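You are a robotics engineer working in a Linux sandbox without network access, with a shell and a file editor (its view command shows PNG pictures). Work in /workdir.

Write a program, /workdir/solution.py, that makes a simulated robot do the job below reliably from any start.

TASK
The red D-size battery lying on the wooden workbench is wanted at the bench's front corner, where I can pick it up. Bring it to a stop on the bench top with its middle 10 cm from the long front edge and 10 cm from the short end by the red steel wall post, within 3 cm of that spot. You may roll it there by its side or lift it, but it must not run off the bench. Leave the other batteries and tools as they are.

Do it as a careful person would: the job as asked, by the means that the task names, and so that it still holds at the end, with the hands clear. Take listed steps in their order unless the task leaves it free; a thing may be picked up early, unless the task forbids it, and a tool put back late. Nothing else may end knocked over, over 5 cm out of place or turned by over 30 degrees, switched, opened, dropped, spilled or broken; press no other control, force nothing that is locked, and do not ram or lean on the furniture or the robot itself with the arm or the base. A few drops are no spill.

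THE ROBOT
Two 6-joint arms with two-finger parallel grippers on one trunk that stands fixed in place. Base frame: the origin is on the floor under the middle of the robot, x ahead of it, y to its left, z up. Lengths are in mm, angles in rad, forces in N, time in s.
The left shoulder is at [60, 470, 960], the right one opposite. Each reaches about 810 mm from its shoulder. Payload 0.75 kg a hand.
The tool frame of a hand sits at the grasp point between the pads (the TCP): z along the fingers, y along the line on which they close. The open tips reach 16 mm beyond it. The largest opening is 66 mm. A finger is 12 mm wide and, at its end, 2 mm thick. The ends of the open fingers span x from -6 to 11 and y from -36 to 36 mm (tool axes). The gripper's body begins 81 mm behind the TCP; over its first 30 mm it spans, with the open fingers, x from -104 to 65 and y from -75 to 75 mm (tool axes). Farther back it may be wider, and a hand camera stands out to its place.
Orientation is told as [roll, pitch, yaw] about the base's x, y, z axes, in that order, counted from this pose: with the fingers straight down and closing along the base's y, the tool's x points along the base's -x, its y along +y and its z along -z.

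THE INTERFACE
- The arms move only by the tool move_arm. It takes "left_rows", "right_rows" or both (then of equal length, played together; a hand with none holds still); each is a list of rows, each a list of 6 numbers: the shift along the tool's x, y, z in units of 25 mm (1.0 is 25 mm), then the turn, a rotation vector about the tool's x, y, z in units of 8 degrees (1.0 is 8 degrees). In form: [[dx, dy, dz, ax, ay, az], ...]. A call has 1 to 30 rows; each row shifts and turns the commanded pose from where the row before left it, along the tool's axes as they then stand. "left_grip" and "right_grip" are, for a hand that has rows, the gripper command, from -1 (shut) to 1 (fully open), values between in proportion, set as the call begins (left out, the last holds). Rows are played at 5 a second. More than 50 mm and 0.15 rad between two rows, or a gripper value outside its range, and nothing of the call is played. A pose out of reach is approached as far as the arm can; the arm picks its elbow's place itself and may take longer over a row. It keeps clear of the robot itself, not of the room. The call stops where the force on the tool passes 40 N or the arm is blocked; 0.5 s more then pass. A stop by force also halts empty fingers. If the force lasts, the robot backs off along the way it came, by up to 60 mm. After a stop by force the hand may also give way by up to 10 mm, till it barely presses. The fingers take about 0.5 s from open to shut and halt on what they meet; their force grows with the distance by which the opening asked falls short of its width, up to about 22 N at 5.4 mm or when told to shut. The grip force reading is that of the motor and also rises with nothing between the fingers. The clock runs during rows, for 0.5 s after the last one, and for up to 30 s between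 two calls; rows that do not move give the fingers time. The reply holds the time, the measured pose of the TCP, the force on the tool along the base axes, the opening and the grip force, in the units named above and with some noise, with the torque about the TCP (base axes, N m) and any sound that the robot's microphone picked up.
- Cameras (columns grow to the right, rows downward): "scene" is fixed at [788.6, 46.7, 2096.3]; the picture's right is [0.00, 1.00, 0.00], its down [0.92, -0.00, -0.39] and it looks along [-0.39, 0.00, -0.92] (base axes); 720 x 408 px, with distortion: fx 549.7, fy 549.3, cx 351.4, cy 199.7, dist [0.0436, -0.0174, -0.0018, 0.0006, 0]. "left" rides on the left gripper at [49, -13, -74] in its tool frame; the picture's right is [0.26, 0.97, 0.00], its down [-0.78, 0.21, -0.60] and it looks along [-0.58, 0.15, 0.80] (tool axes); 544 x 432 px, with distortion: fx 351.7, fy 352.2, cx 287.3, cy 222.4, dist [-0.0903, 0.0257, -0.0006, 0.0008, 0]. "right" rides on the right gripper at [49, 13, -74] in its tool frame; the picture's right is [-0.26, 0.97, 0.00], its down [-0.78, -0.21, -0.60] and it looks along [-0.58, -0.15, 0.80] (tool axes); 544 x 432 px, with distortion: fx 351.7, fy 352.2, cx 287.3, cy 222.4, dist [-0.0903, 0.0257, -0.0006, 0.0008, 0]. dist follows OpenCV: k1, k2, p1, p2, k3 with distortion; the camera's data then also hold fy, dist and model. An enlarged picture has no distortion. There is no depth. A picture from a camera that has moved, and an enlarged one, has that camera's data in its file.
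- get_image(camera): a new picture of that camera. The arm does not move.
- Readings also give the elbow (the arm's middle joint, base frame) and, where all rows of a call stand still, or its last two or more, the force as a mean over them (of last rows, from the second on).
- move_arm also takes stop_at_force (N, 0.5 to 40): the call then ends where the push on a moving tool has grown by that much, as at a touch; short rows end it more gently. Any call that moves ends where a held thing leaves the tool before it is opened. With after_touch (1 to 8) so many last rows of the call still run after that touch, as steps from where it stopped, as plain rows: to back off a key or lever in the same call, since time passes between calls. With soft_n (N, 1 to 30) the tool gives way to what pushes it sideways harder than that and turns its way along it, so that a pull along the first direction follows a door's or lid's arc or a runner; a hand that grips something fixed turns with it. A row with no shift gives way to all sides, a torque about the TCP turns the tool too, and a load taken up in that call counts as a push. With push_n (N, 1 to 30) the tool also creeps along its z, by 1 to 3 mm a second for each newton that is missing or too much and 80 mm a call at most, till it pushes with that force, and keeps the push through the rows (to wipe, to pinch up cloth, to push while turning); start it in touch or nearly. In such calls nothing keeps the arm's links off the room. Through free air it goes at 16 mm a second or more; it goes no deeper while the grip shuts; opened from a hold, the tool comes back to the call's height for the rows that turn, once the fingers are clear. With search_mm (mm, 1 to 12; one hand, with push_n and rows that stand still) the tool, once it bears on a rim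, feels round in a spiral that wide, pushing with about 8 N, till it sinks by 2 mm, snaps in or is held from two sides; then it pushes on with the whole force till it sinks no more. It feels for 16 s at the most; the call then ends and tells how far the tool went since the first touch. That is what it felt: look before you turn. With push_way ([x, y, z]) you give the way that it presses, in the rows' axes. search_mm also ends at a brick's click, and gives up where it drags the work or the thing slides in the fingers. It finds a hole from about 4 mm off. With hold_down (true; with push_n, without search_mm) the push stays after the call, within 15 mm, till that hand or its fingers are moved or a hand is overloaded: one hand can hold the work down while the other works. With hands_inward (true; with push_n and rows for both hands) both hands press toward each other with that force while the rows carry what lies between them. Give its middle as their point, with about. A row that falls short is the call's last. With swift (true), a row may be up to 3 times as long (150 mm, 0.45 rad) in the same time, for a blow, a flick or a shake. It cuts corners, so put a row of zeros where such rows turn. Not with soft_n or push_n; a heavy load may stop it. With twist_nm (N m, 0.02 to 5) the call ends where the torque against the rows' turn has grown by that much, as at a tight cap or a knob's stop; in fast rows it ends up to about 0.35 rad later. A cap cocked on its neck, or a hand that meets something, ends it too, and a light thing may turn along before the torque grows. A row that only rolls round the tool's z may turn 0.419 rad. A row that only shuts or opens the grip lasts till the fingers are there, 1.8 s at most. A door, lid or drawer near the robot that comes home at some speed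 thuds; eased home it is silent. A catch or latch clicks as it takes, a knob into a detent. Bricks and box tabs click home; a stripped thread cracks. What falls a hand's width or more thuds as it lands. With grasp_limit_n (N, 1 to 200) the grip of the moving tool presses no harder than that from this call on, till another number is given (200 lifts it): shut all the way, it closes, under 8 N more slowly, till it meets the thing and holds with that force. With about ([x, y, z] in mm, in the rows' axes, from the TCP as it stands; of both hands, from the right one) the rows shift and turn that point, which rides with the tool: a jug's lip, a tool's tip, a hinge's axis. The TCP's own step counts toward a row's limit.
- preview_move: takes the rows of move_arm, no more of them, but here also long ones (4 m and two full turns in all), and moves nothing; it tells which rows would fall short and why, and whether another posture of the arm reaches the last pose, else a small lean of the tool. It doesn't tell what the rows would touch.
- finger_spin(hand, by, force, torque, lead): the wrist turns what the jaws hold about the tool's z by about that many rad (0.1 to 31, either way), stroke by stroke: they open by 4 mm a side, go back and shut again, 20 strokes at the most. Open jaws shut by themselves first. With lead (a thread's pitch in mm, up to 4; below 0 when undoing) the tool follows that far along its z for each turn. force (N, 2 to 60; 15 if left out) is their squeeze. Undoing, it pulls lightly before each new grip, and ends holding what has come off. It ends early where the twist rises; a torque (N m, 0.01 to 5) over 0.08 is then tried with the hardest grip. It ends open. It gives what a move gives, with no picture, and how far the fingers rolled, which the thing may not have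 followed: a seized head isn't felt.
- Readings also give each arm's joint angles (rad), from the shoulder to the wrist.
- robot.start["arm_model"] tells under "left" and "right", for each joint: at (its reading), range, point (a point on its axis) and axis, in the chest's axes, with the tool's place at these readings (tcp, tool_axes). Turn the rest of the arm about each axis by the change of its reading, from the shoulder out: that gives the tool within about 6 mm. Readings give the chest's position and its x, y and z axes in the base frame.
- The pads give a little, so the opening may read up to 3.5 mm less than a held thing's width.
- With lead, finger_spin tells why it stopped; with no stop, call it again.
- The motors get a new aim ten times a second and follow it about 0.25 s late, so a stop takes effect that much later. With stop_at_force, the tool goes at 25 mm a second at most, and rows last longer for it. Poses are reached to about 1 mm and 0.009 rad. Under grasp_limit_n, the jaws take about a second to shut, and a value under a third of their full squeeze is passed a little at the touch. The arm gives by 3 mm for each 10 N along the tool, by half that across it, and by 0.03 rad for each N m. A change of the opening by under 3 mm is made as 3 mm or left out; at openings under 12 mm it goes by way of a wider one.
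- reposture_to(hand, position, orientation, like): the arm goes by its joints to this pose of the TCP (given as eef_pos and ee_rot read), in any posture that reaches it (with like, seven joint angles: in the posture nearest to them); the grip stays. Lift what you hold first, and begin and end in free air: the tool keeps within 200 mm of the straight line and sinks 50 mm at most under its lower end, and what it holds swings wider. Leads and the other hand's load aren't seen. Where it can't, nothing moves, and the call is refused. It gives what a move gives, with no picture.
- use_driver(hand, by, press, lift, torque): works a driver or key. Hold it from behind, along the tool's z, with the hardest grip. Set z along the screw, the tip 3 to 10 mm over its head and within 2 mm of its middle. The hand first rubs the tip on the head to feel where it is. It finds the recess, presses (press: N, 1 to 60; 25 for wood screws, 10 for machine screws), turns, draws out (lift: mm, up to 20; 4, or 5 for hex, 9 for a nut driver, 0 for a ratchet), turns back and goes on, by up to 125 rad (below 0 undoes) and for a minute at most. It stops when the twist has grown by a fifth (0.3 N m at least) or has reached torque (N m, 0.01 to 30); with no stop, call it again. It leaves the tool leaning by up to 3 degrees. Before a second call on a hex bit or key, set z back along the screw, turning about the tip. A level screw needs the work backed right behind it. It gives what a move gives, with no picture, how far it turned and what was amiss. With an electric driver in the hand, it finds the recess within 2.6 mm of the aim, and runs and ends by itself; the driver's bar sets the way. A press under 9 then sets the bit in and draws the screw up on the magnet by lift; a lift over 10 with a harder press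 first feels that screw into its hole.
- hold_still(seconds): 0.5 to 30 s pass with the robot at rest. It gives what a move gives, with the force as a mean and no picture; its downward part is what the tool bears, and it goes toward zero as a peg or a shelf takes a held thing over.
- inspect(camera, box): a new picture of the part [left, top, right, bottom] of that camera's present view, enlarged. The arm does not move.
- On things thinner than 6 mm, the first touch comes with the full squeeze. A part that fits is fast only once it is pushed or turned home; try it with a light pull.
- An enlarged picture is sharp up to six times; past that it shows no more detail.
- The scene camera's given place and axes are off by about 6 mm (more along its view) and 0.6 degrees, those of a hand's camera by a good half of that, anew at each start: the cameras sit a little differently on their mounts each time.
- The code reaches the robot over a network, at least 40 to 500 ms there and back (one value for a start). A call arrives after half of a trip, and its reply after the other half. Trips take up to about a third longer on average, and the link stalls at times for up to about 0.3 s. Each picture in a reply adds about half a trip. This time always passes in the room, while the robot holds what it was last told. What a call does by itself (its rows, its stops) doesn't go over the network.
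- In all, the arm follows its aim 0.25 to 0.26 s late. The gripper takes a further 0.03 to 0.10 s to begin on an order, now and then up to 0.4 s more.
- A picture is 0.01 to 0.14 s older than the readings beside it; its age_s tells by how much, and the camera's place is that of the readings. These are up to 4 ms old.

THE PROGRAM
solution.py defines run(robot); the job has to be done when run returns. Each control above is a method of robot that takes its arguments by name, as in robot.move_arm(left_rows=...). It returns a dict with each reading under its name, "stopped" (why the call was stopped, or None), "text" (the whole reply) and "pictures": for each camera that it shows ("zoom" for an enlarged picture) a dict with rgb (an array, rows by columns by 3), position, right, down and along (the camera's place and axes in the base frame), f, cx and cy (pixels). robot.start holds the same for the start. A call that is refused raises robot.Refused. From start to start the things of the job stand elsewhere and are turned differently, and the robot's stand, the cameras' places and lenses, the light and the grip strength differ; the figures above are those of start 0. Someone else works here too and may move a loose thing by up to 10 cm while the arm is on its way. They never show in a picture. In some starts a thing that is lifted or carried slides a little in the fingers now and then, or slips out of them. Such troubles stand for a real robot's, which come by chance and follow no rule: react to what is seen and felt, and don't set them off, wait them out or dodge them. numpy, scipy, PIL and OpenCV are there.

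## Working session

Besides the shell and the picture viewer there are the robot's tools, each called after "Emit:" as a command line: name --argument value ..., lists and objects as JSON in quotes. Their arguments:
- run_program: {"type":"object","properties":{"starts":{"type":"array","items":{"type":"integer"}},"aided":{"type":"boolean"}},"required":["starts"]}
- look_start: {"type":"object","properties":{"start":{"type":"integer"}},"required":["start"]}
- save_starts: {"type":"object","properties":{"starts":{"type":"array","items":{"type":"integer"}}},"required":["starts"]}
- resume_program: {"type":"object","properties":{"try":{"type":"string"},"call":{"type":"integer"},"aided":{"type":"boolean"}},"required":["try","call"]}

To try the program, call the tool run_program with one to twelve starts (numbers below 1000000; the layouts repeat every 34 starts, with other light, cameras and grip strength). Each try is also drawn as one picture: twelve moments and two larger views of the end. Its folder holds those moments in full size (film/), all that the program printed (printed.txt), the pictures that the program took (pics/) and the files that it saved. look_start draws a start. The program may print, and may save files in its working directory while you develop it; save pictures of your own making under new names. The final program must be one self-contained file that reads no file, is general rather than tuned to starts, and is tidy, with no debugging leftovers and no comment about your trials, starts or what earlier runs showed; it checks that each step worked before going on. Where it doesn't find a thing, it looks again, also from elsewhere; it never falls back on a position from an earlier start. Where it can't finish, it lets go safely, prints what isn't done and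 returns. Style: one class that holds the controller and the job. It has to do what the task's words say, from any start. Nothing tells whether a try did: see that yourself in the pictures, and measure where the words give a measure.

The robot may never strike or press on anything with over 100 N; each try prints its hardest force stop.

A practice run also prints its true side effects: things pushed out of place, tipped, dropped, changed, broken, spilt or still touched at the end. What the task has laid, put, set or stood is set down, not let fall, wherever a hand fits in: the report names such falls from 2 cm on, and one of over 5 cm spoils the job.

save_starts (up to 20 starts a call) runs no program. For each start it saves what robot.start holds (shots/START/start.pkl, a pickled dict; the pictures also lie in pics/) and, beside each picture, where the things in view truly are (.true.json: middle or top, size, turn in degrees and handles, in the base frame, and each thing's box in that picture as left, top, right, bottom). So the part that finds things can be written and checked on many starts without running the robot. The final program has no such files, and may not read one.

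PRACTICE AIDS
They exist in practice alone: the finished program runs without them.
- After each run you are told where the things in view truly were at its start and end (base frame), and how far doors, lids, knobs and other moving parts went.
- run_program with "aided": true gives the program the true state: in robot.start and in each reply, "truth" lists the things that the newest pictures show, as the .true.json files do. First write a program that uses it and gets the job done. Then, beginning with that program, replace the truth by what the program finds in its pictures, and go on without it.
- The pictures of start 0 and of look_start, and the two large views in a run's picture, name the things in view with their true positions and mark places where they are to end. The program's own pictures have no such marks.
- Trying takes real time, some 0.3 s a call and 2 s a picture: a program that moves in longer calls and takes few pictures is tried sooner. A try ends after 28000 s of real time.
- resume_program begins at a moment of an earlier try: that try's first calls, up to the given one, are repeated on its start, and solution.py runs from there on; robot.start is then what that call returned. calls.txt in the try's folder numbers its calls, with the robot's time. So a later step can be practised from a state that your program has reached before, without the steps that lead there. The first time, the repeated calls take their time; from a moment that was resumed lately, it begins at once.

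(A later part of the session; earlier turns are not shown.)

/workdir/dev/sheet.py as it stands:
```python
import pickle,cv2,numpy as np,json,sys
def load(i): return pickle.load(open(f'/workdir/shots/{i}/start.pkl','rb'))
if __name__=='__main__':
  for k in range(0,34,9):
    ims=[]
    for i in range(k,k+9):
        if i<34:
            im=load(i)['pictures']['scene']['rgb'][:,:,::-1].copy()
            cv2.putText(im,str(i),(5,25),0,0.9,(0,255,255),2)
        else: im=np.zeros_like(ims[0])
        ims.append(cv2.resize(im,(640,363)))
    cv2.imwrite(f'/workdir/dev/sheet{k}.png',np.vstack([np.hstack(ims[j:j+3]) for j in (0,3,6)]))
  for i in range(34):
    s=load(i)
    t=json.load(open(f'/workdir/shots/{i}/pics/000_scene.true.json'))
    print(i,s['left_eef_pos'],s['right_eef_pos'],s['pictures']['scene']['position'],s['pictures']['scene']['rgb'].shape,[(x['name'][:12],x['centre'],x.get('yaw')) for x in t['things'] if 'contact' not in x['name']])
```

View /workdir/dev/sheet0.png

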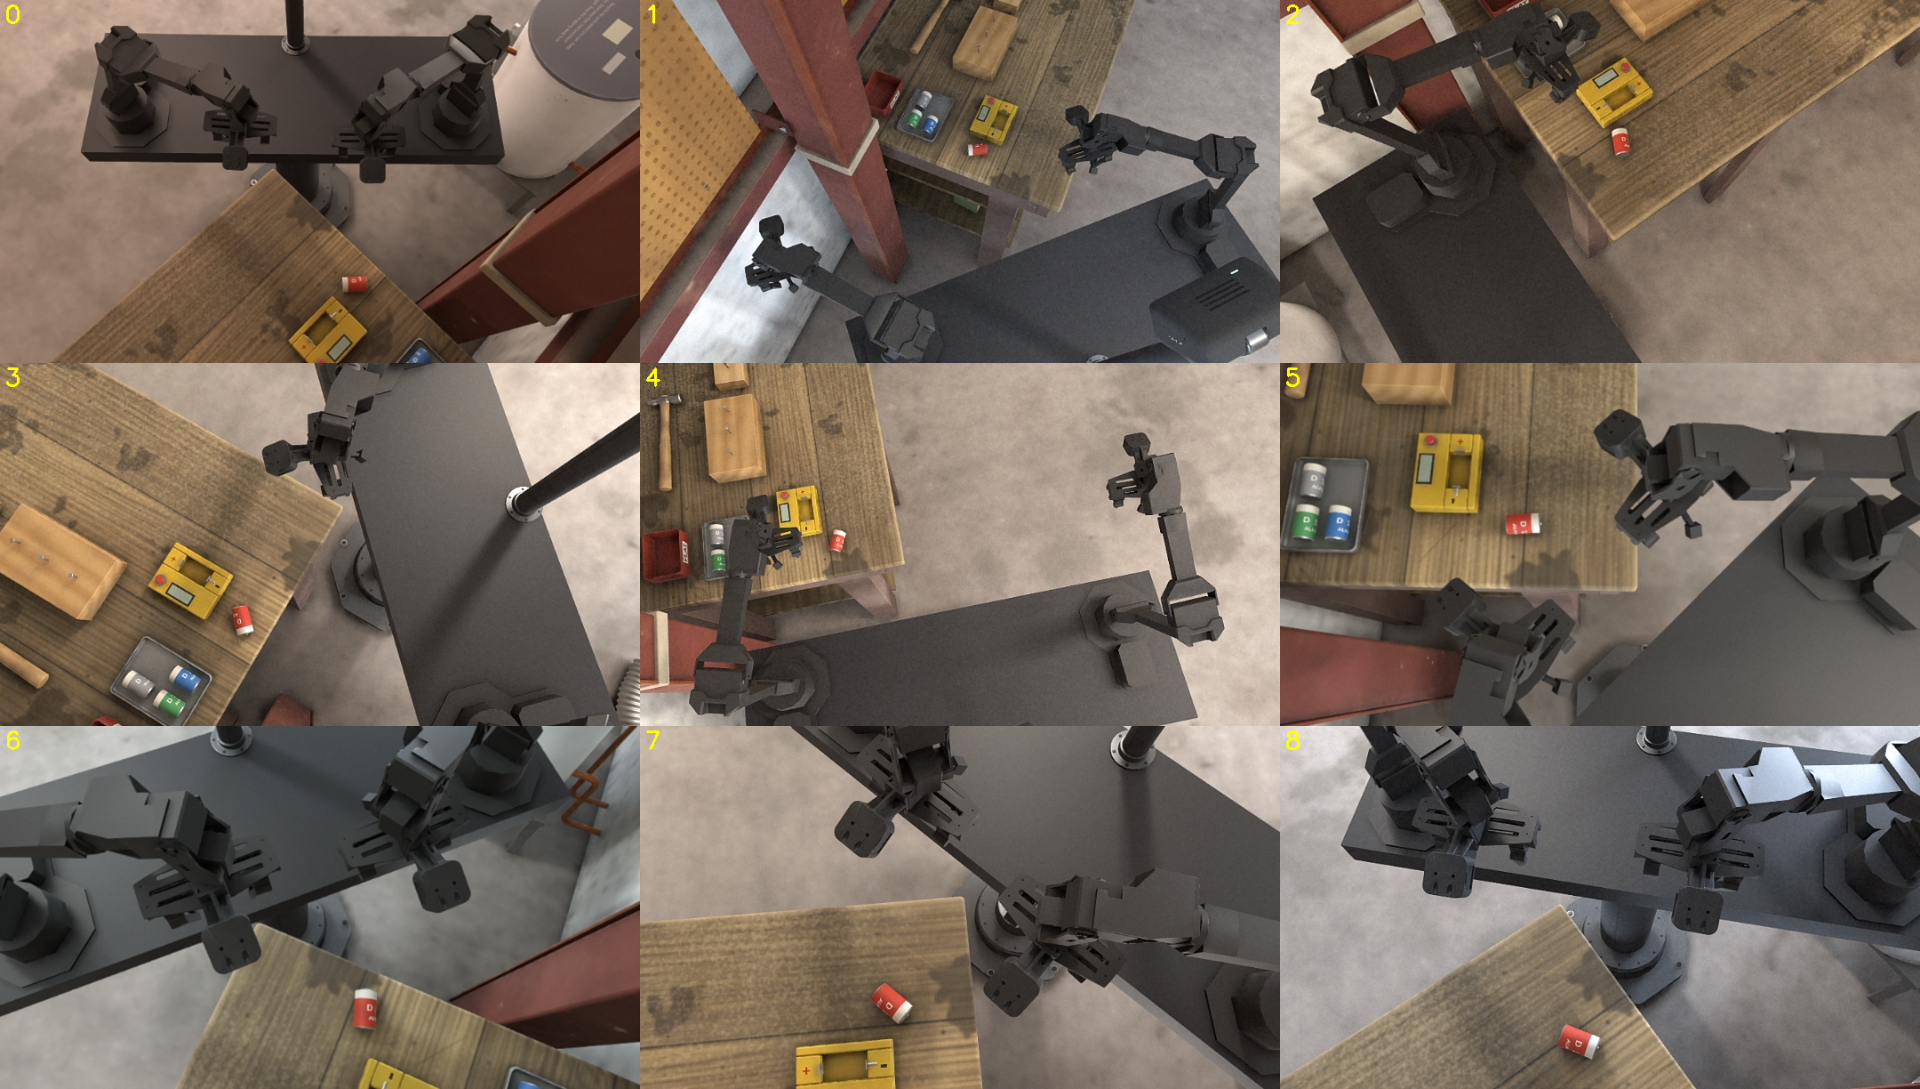

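View /workdir/dev/sheet9.png

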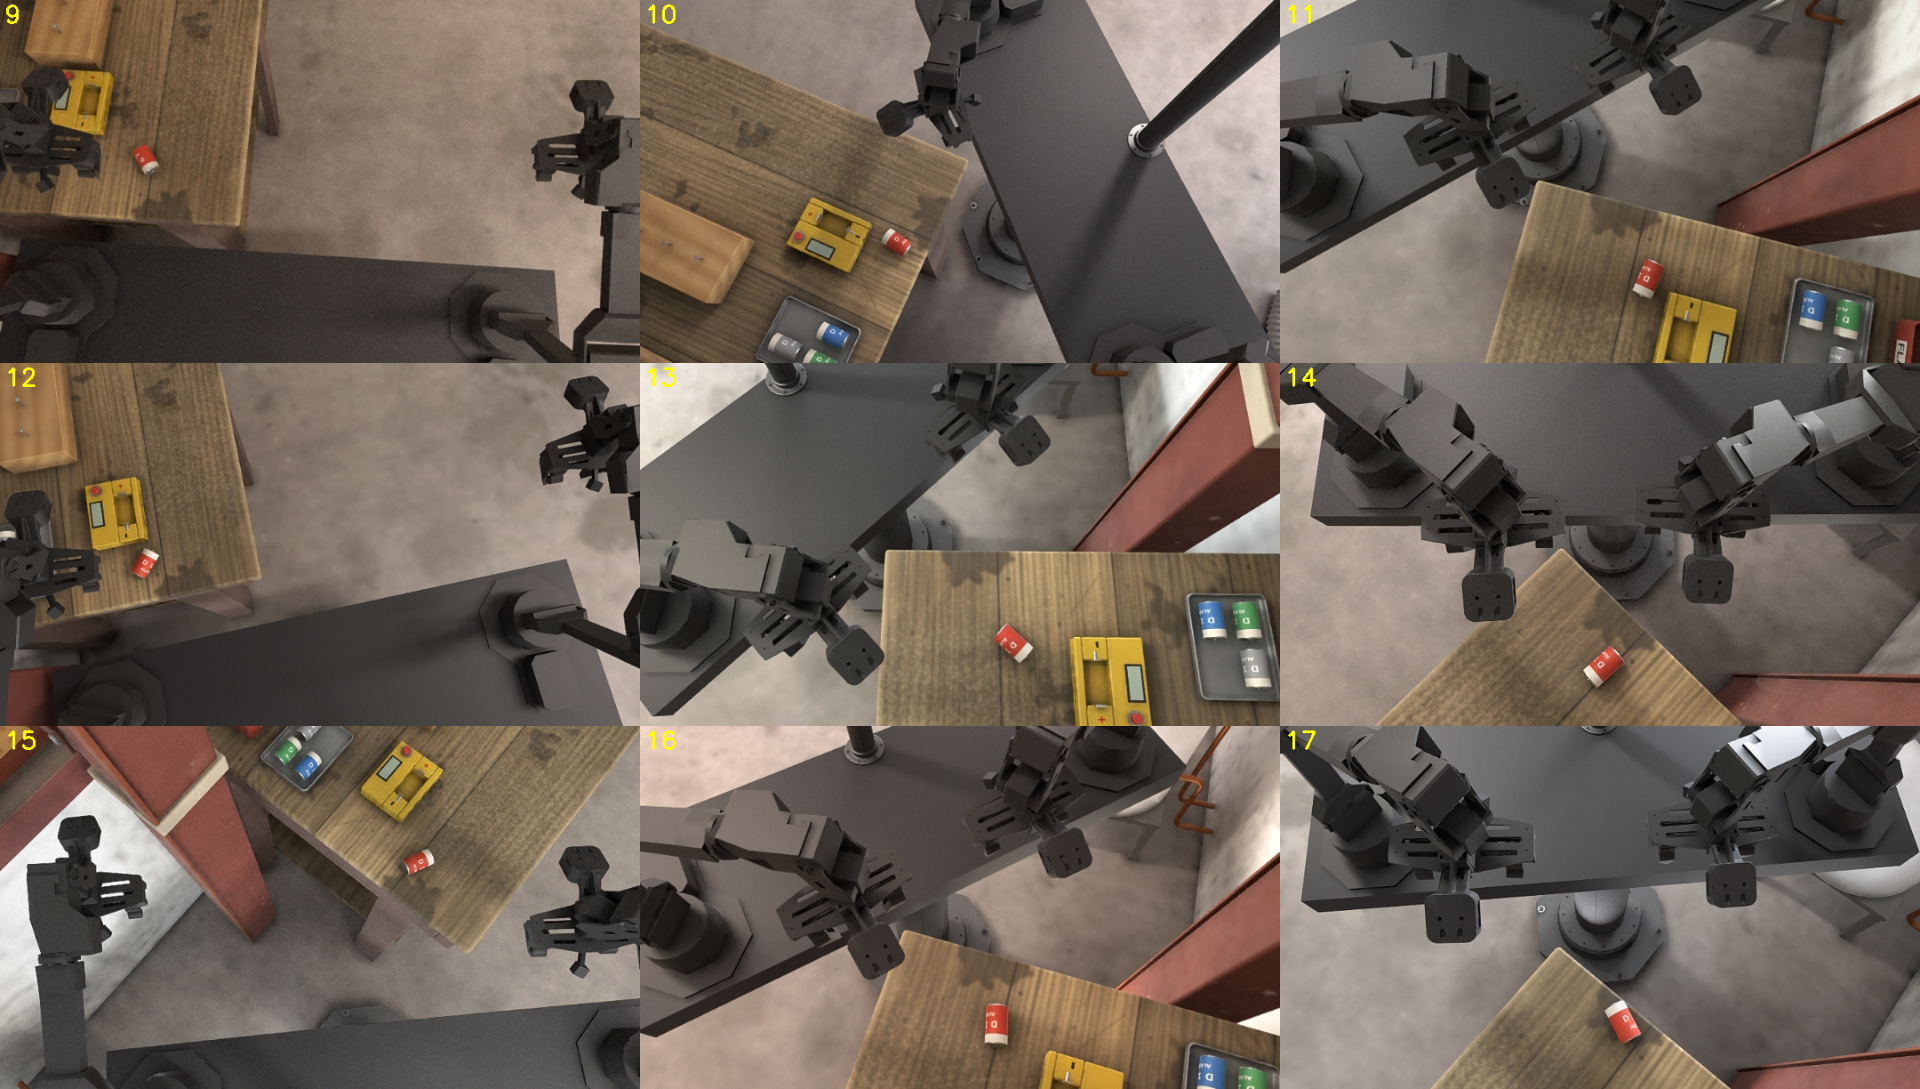

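View /workdir/dev/sheet18.png

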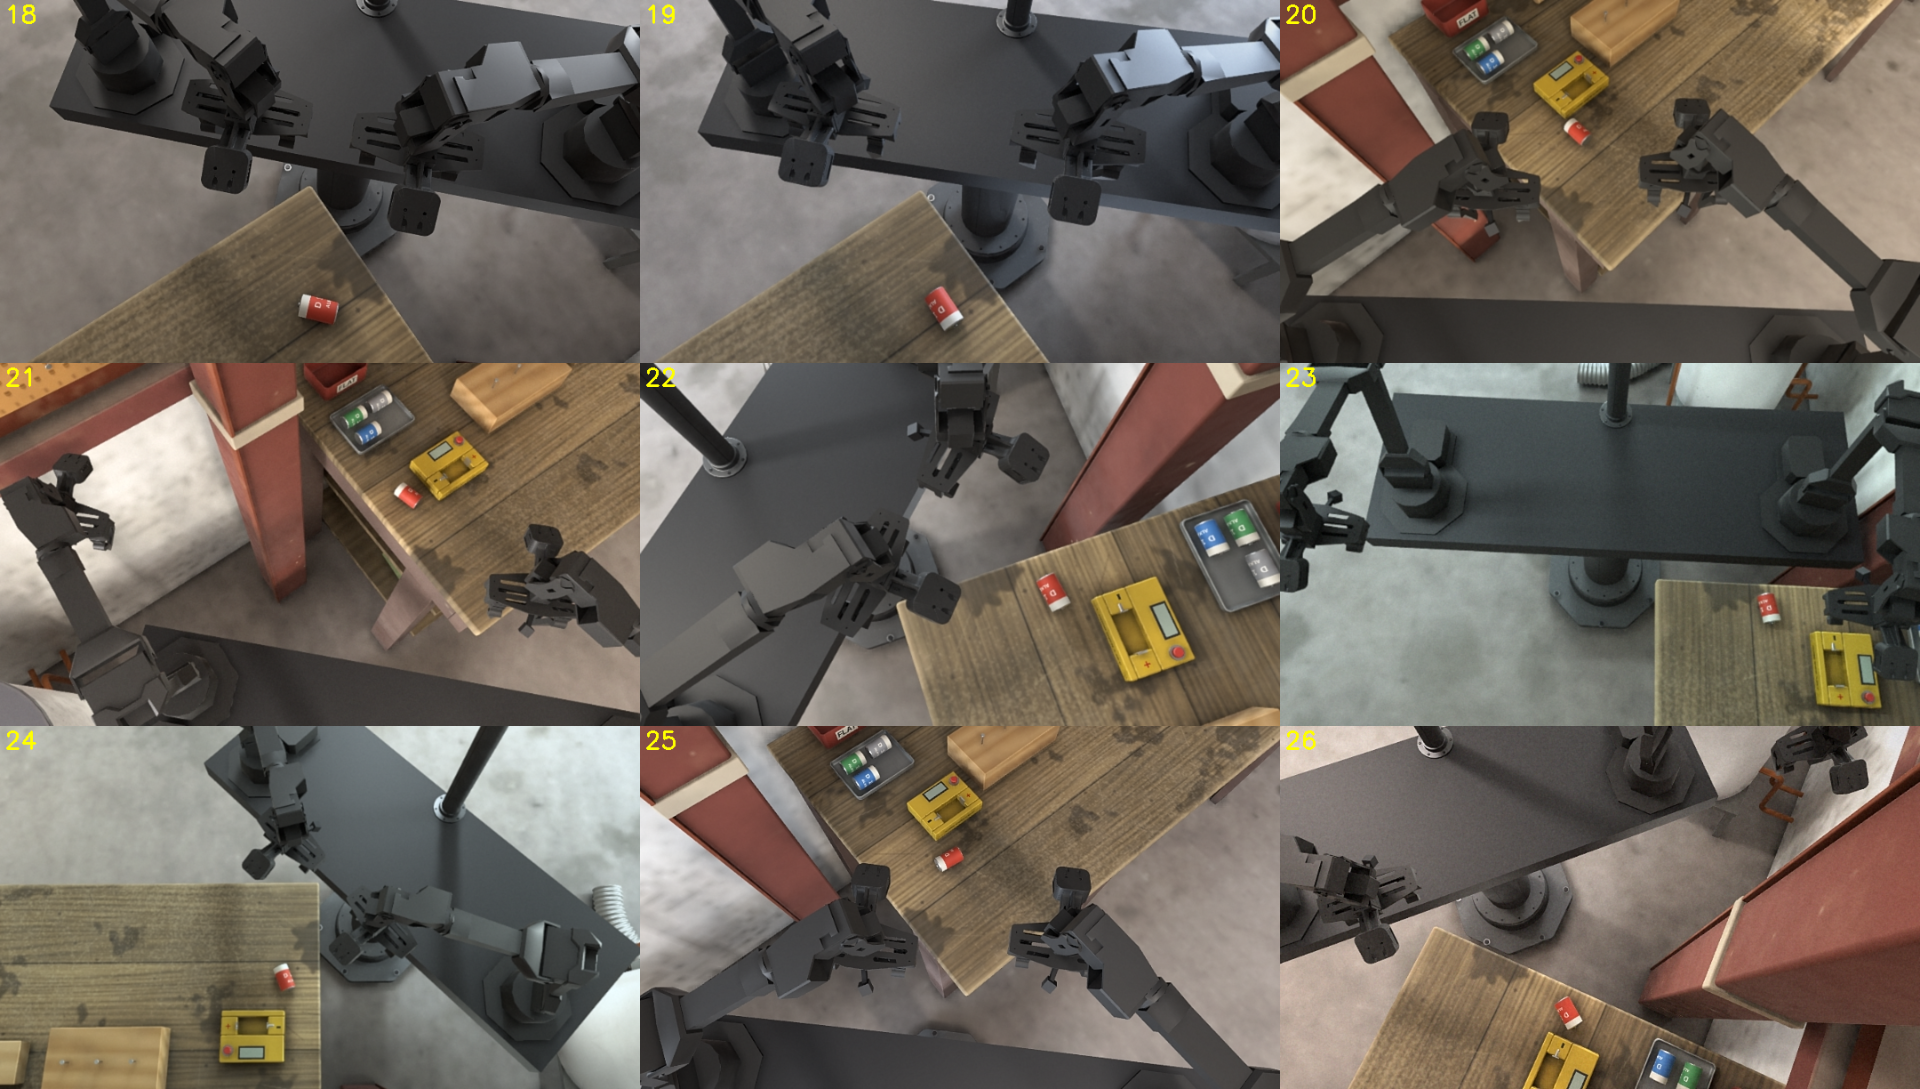

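View /workdir/dev/sheet27.png

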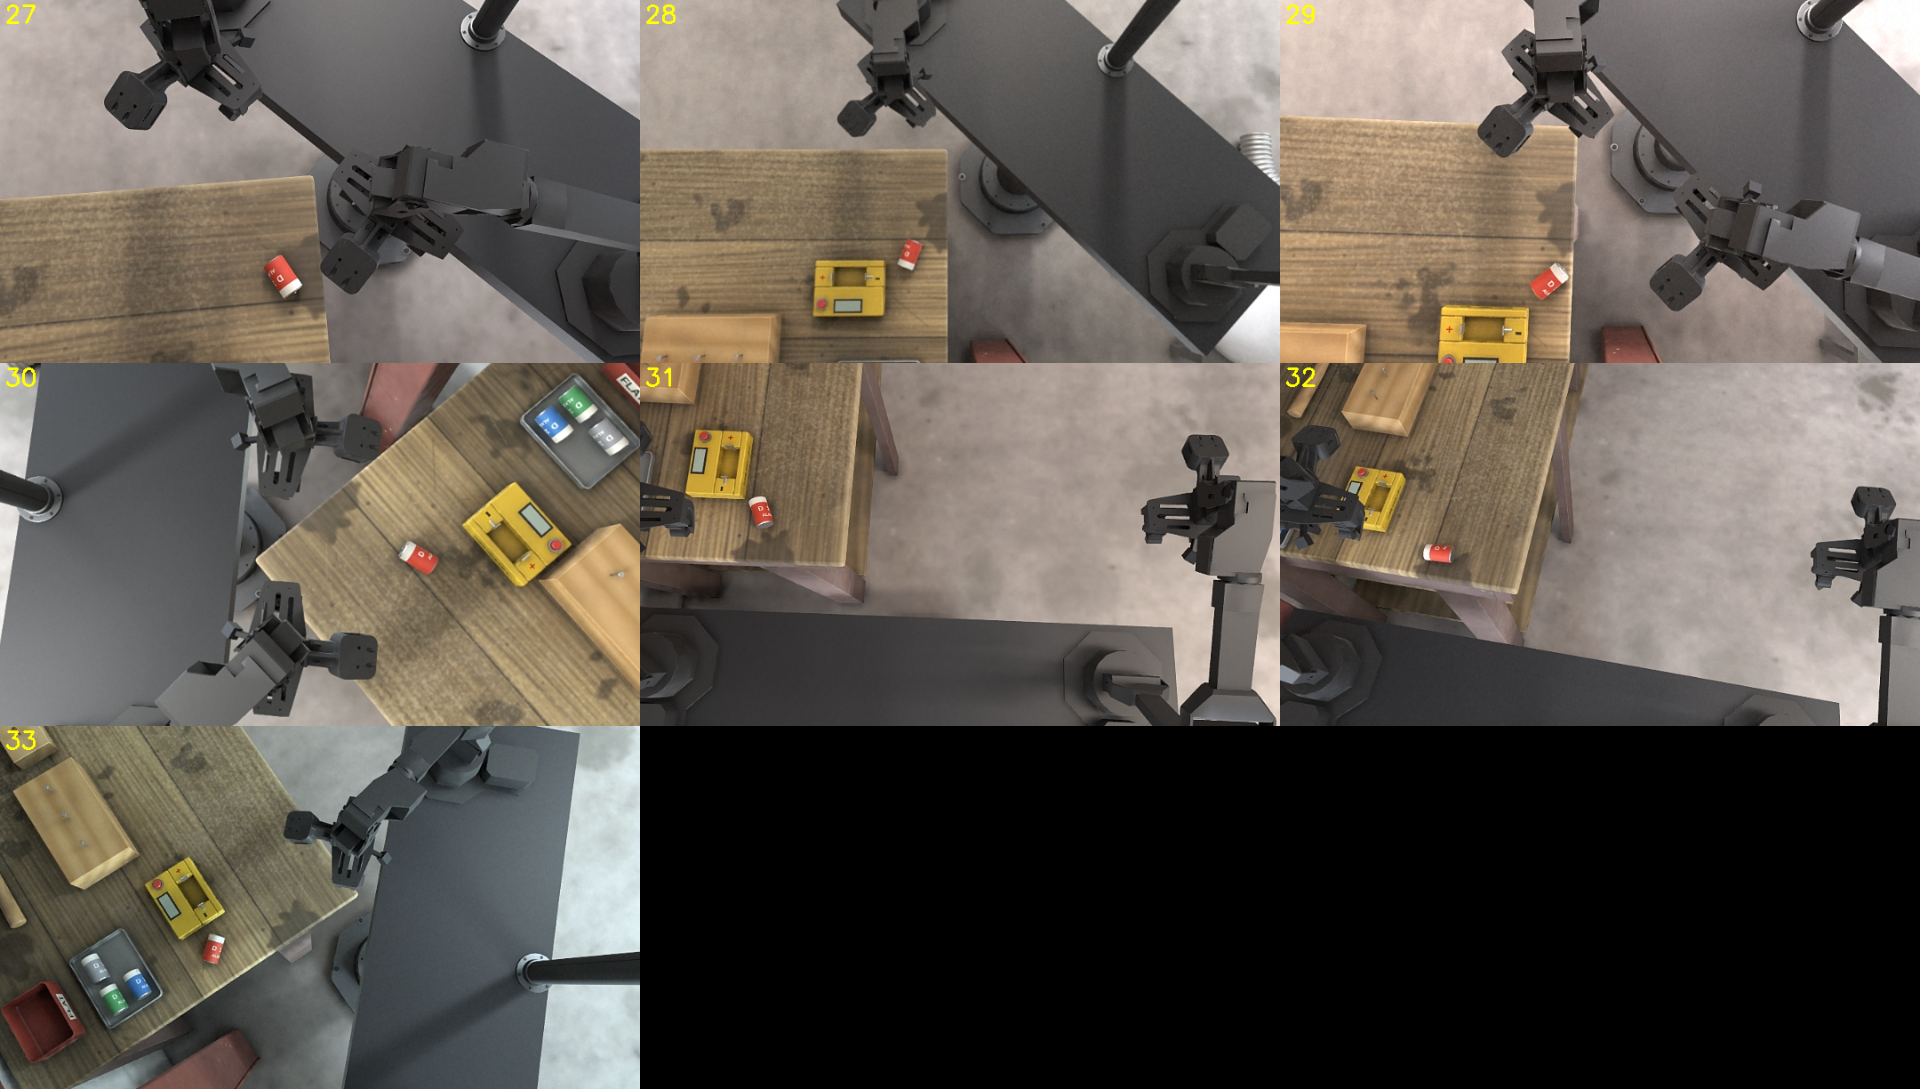

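```bash
cd /workdir; cat > dev/sheet2.py <<'E'
from sheet import *
ims=[]
for i in (1,2,5,9,13,15,23,24,26,28,31,32):
    s=load(i)
    c='right' if i not in (2,9,23,31,32) else 'left'
    im=s['pictures'][c]['rgb'][:,:,::-1].copy()
    cv2.putText(im,f'{i} {c}',(5,25),0,0.9,(0,255,255),2)
    ims.append(cv2.resize(im,(480,381)))
cv2.imwrite('/workdir/dev/hands.png',np.vstack([np.hstack(ims[j:j+4]) for j in (0,4,8)]))
for i in range(34):
    p=load(i)['pictures']
    print(i,[(c,p[c]['f'],p[c]['cx'],p[c]['cy'],p[c]['rgb'].shape[:2],p[c].get('model'),p[c]['dist'][0]) for c in ('scene','left')])
E
cd dev; python3 sheet2.py
```

```text
0 [('scene', 549.7, 351.4, 199.7, (408, 720), 'radial', np.float64(0.0436)), ('left', 351.7, 287.3, 222.4, (432, 544), 'radial', np.float64(-0.0903))]
1 [('scene', 549.7, 351.4, 199.7, (408, 720), 'radial', np.float64(0.0436)), ('left', 351.7, 287.3, 222.4, (432, 544), 'radial', np.float64(-0.0903))]
2 [('scene', 549.7, 351.4, 199.7, (408, 720), 'radial', np.float64(0.0436)), ('left', 351.7, 287.3, 222.4, (432, 544), 'radial', np.float64(-0.0903))]
3 [('scene', 549.7, 351.4, 199.7, (408, 720), 'radial', np.float64(0.0436)), ('left', 351.7, 287.3, 222.4, (432, 544), 'radial', np.float64(-0.0903))]
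4 [('scene', 549.7, 351.4, 199.7, (408, 720), 'radial', np.float64(0.0436)), ('left', 351.7, 287.3, 222.4, (432, 544), 'radial', np.float64(-0.0903))]
5 [('scene', 549.7, 351.4, 199.7, (408, 720), 'radial', np.float64(0.0436)), ('left', 351.7, 287.3, 222.4, (432, 544), 'radial', np.float64(-0.0903))]
6 [('scene', 549.7, 351.4, 199.7, (408, 720), 'radial', np.float64(0.0436)), ('left', 351.7, 287.3, 222.4, (432, 544), 'radial', np.float64(-0.0903))]
7 [('scene', 549.7, 351.4, 199.7, (408, 720), 'radial', np.float64(0.0436)), ('left', 351.7, 287.3, 222.4, (432, 544), 'radial', np.float64(-0.0903))]
8 [('scene', 549.7, 351.4, 199.7, (408, 720), 'radial', np.float64(0.0436)), ('left', 351.7, 287.3, 222.4, (432, 544), 'radial', np.float64(-0.0903))]
9 [('scene', 549.7, 351.4, 199.7, (408, 720), 'radial', np.float64(0.0436)), ('left', 351.7, 287.3, 222.4, (432, 544), 'radial', np.float64(-0.0903))]
10 [('scene', 549.7, 351.4, 199.7, (408, 720), 'radial', np.float64(0.0436)), ('left', 351.7, 287.3, 222.4, (432, 544), 'radial', np.float64(-0.0903))]
11 [('scene', 549.7, 351.4, 199.7, (408, 720), 'radial', np.float64(0.0436)), ('left', 351.7, 287.3, 222.4, (432, 544), 'radial', np.float64(-0.0903))]
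12 [('scene', 544.3, 351.4, 199.7, (408, 720), 'radial', np.float64(0.0436)), ('left', 351.7, 287.3, 222.4, (432, 544), 'radial', np.float64(-0.0903))]
13 [('scene', 549.7, 351.4, 199.7, (408, 720), 'radial', np.float64(0.0436)), ('left', 351.7, 287.3, 222.4, (432, 544), 'radial', np.float64(-0.0903))]
14 [('scene', 549.7, 351.4, 199.7, (408, 720), 'radial', np.float64(0.0436)), ('left', 351.7, 287.3, 222.4, (432, 544), 'radial', np.float64(-0.0903))]
15 [('scene', 549.7, 351.4, 199.7, (408, 720), 'radial', np.float64(0.0436)), ('left', 351.7, 287.3, 222.4, (432, 544), 'radial', np.float64(-0.0903))]
16 [('scene', 549.7, 351.4, 199.7, (408, 720), 'radial', np.float64(0.0436)), ('left', 351.7, 287.3, 222.4, (432, 544), 'radial', np.float64(-0.0903))]
17 [('scene', 549.7, 351.4, 199.7, (408, 720), 'radial', np.float64(0.0436)), ('left', 351.7, 287.3, 222.4, (432, 544), 'radial', np.float64(-0.0903))]
18 [('scene', 549.7, 351.4, 199.7, (408, 720), 'radial', np.float64(0.0436)), ('left', 351.7, 287.3, 222.4, (432, 544), 'radial', np.float64(-0.0903))]
19 [('scene', 549.7, 351.4, 199.7, (408, 720), 'radial', np.float64(0.0436)), ('left', 351.7, 287.3, 222.4, (432, 544), 'radial', np.float64(-0.0903))]
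20 [('scene', 467.6, 351.4, 199.7, (408, 720), 'radial', np.float64(0.0436)), ('left', 351.7, 287.3, 222.4, (432, 544), 'radial', np.float64(-0.0903))]
21 [('scene', 549.7, 351.4, 199.7, (408, 720), 'radial', np.float64(0.0436)), ('left', 351.7, 287.3, 222.4, (432, 544), 'radial', np.float64(-0.0903))]
22 [('scene', 549.7, 351.4, 199.7, (408, 720), 'radial', np.float64(0.0436)), ('left', 351.7, 287.3, 222.4, (432, 544), 'radial', np.float64(-0.0903))]
23 [('scene', 549.7, 351.4, 199.7, (408, 720), 'radial', np.float64(0.0436)), ('left', 351.7, 287.3, 222.4, (432, 544), 'radial', np.float64(-0.0903))]
24 [('scene', 549.7, 351.4, 199.7, (408, 720), 'radial', np.float64(0.0436)), ('left', 351.7, 287.3, 222.4, (432, 544), 'radial', np.float64(-0.0903))]
25 [('scene', 456.7, 351.4, 199.7, (408, 720), 'radial', np.float64(0.0436)), ('left', 351.7, 287.3, 222.4, (432, 544), 'radial', np.float64(-0.0903))]
26 [('scene', 549.7, 351.4, 199.7, (408, 720), 'radial', np.float64(0.0436)), ('left', 351.7, 287.3, 222.4, (432, 544), 'radial', np.float64(-0.0903))]
27 [('scene', 549.7, 351.4, 199.7, (408, 720), 'radial', np.float64(0.0436)), ('left', 351.7, 287.3, 222.4, (432, 544), 'radial', np.float64(-0.0903))]
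28 [('scene', 549.7, 351.4, 199.7, (408, 720), 'radial', np.float64(0.0436)), ('left', 351.7, 287.3, 222.4, (432, 544), 'radial', np.float64(-0.0903))]
29 [('scene', 549.7, 351.4, 199.7, (408, 720), 'radial', np.float64(0.0436)), ('left', 351.7, 287.3, 222.4, (432, 544), 'radial', np.float64(-0.0903))]
30 [('scene', 549.7, 351.4, 199.7, (408, 720), 'radial', np.float64(0.0436)), ('left', 351.7, 287.3, 222.4, (432, 544), 'radial', np.float64(-0.0903))]
31 [('scene', 549.7, 351.4, 199.7, (408, 720), 'radial', np.float64(0.0436)), ('left', 351.7, 287.3, 222.4, (432, 544), 'radial', np.float64(-0.0903))]
32 [('scene', 549.7, 351.4, 199.7, (408, 720), 'radial', np.float64(0.0436)), ('left', 351.7, 287.3, 222.4, (432, 544), 'radial', np.float64(-0.0903))]
33 [('scene', 549.7, 351.4, 199.7, (408, 720), 'radial', np.float64(0.0436)), ('left', 351.7, 287.3, 222.4, (432, 544), 'radial', np.float64(-0.0903))]
```

View /workdir/dev/hands.png

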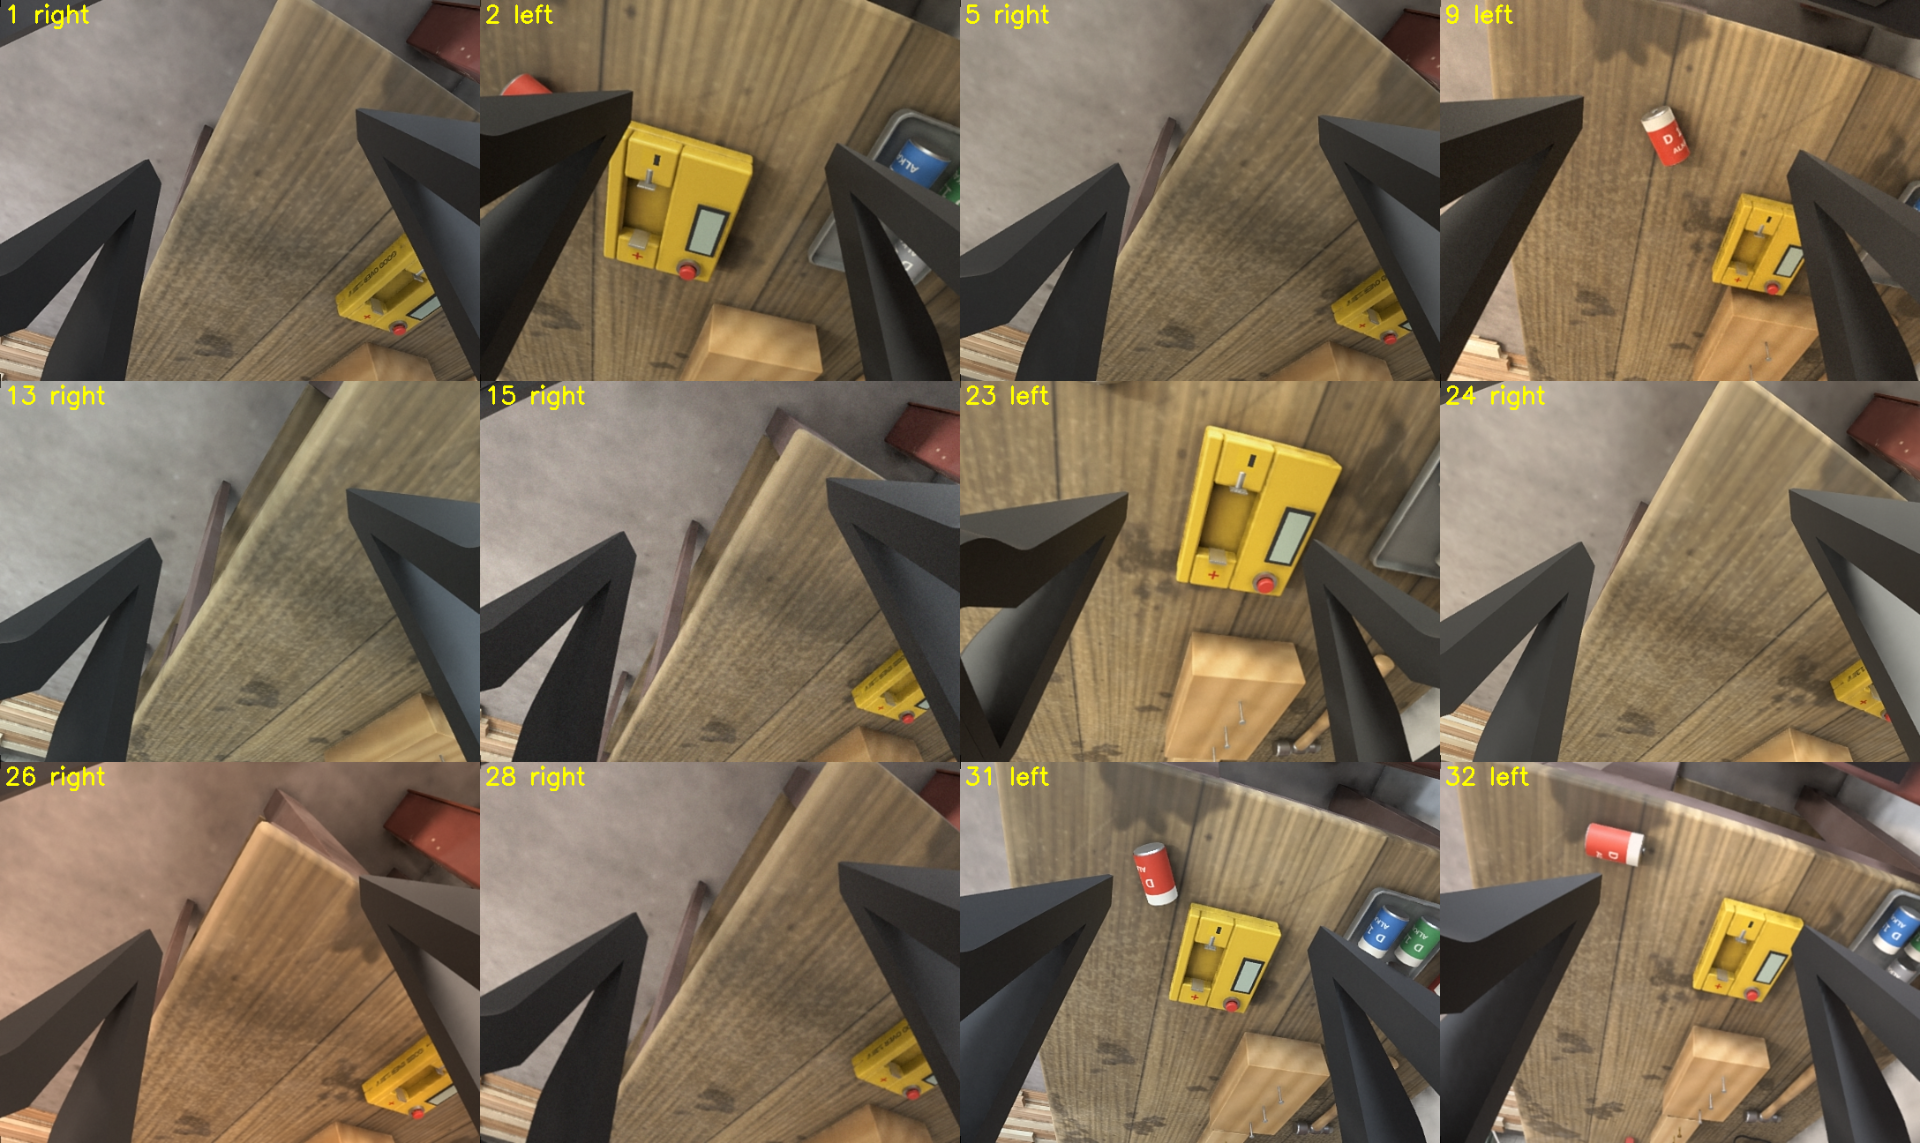

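View /workdir/runs/002_start1/pics/000_scene.png

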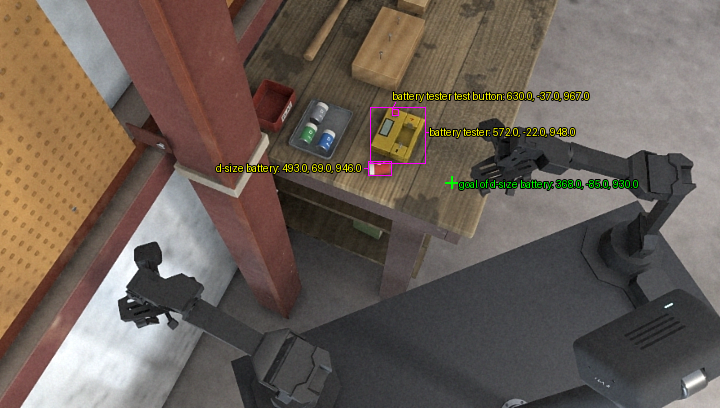

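```bash
cd /workdir/dev; cat > geo.py <<'E'
import numpy as np,cv2
from sheet import load
def project(p,P):
    P=np.asarray(P,float); d=P-p['position']
    z=d@p['along']; x=d@p['right']/z; y=d@p['down']/z
    k1,k2,p1,p2,k3=p.get('dist',np.zeros(5))
    r2=x*x+y*y; g=1+k1*r2+k2*r2*r2+k3*r2**3
    xd=x*g+2*p1*x*y+p2*(r2+2*x*x); yd=y*g+p1*(r2+2*y*y)+2*p2*x*y
    u=p['f']*xd+p['cx']; v=p.get('fy',p['f'])*yd+p['cy']
    bad=(z<1)|(r2>1.6)
    return np.where(bad,-1e4,u),np.where(bad,-1e4,v)
def top(p,z,x0,x1,y0,y1,res):
    X,Y=np.meshgrid(np.arange(x0,x1,res),np.arange(y0,y1,res),indexing='ij')
    u,v=project(p,np.dstack([X,Y,np.full(X.shape,z)]))
    return cv2.remap(p['rgb'],u.astype('f4'),v.astype('f4'),cv2.INTER_LINEAR)
E
cat > s3.py <<'E'
from geo import *
ims=[];ch=[]
for i in range(36):
    p=load(min(i,33))['pictures']['scene']
    im=top(p,930,100,900,-500,700,3.75)
    f=cv2.GaussianBlur(im.astype('f4'),(0,0),1)+4
    L=np.log(f)
    a=L[...,1]-L[...,2]; b=L[...,0]-L[...,1]
    c=np.clip((a-0.5*b)*500+40,0,255).astype('u1')
    im=im[:,:,::-1].copy(); cv2.putText(im,str(i),(5,25),0,0.7,(0,255,255),2)
    ims.append(im); ch.append(c)
cv2.imwrite('rect.png',np.vstack([np.hstack(ims[j:j+6]) for j in range(0,36,6)]))
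cv2.imwrite('rectc.png',np.vstack([np.hstack(ch[j:j+6]) for j in range(0,36,6)]))
E
python3 s3.py
```

```text
(no output)
```

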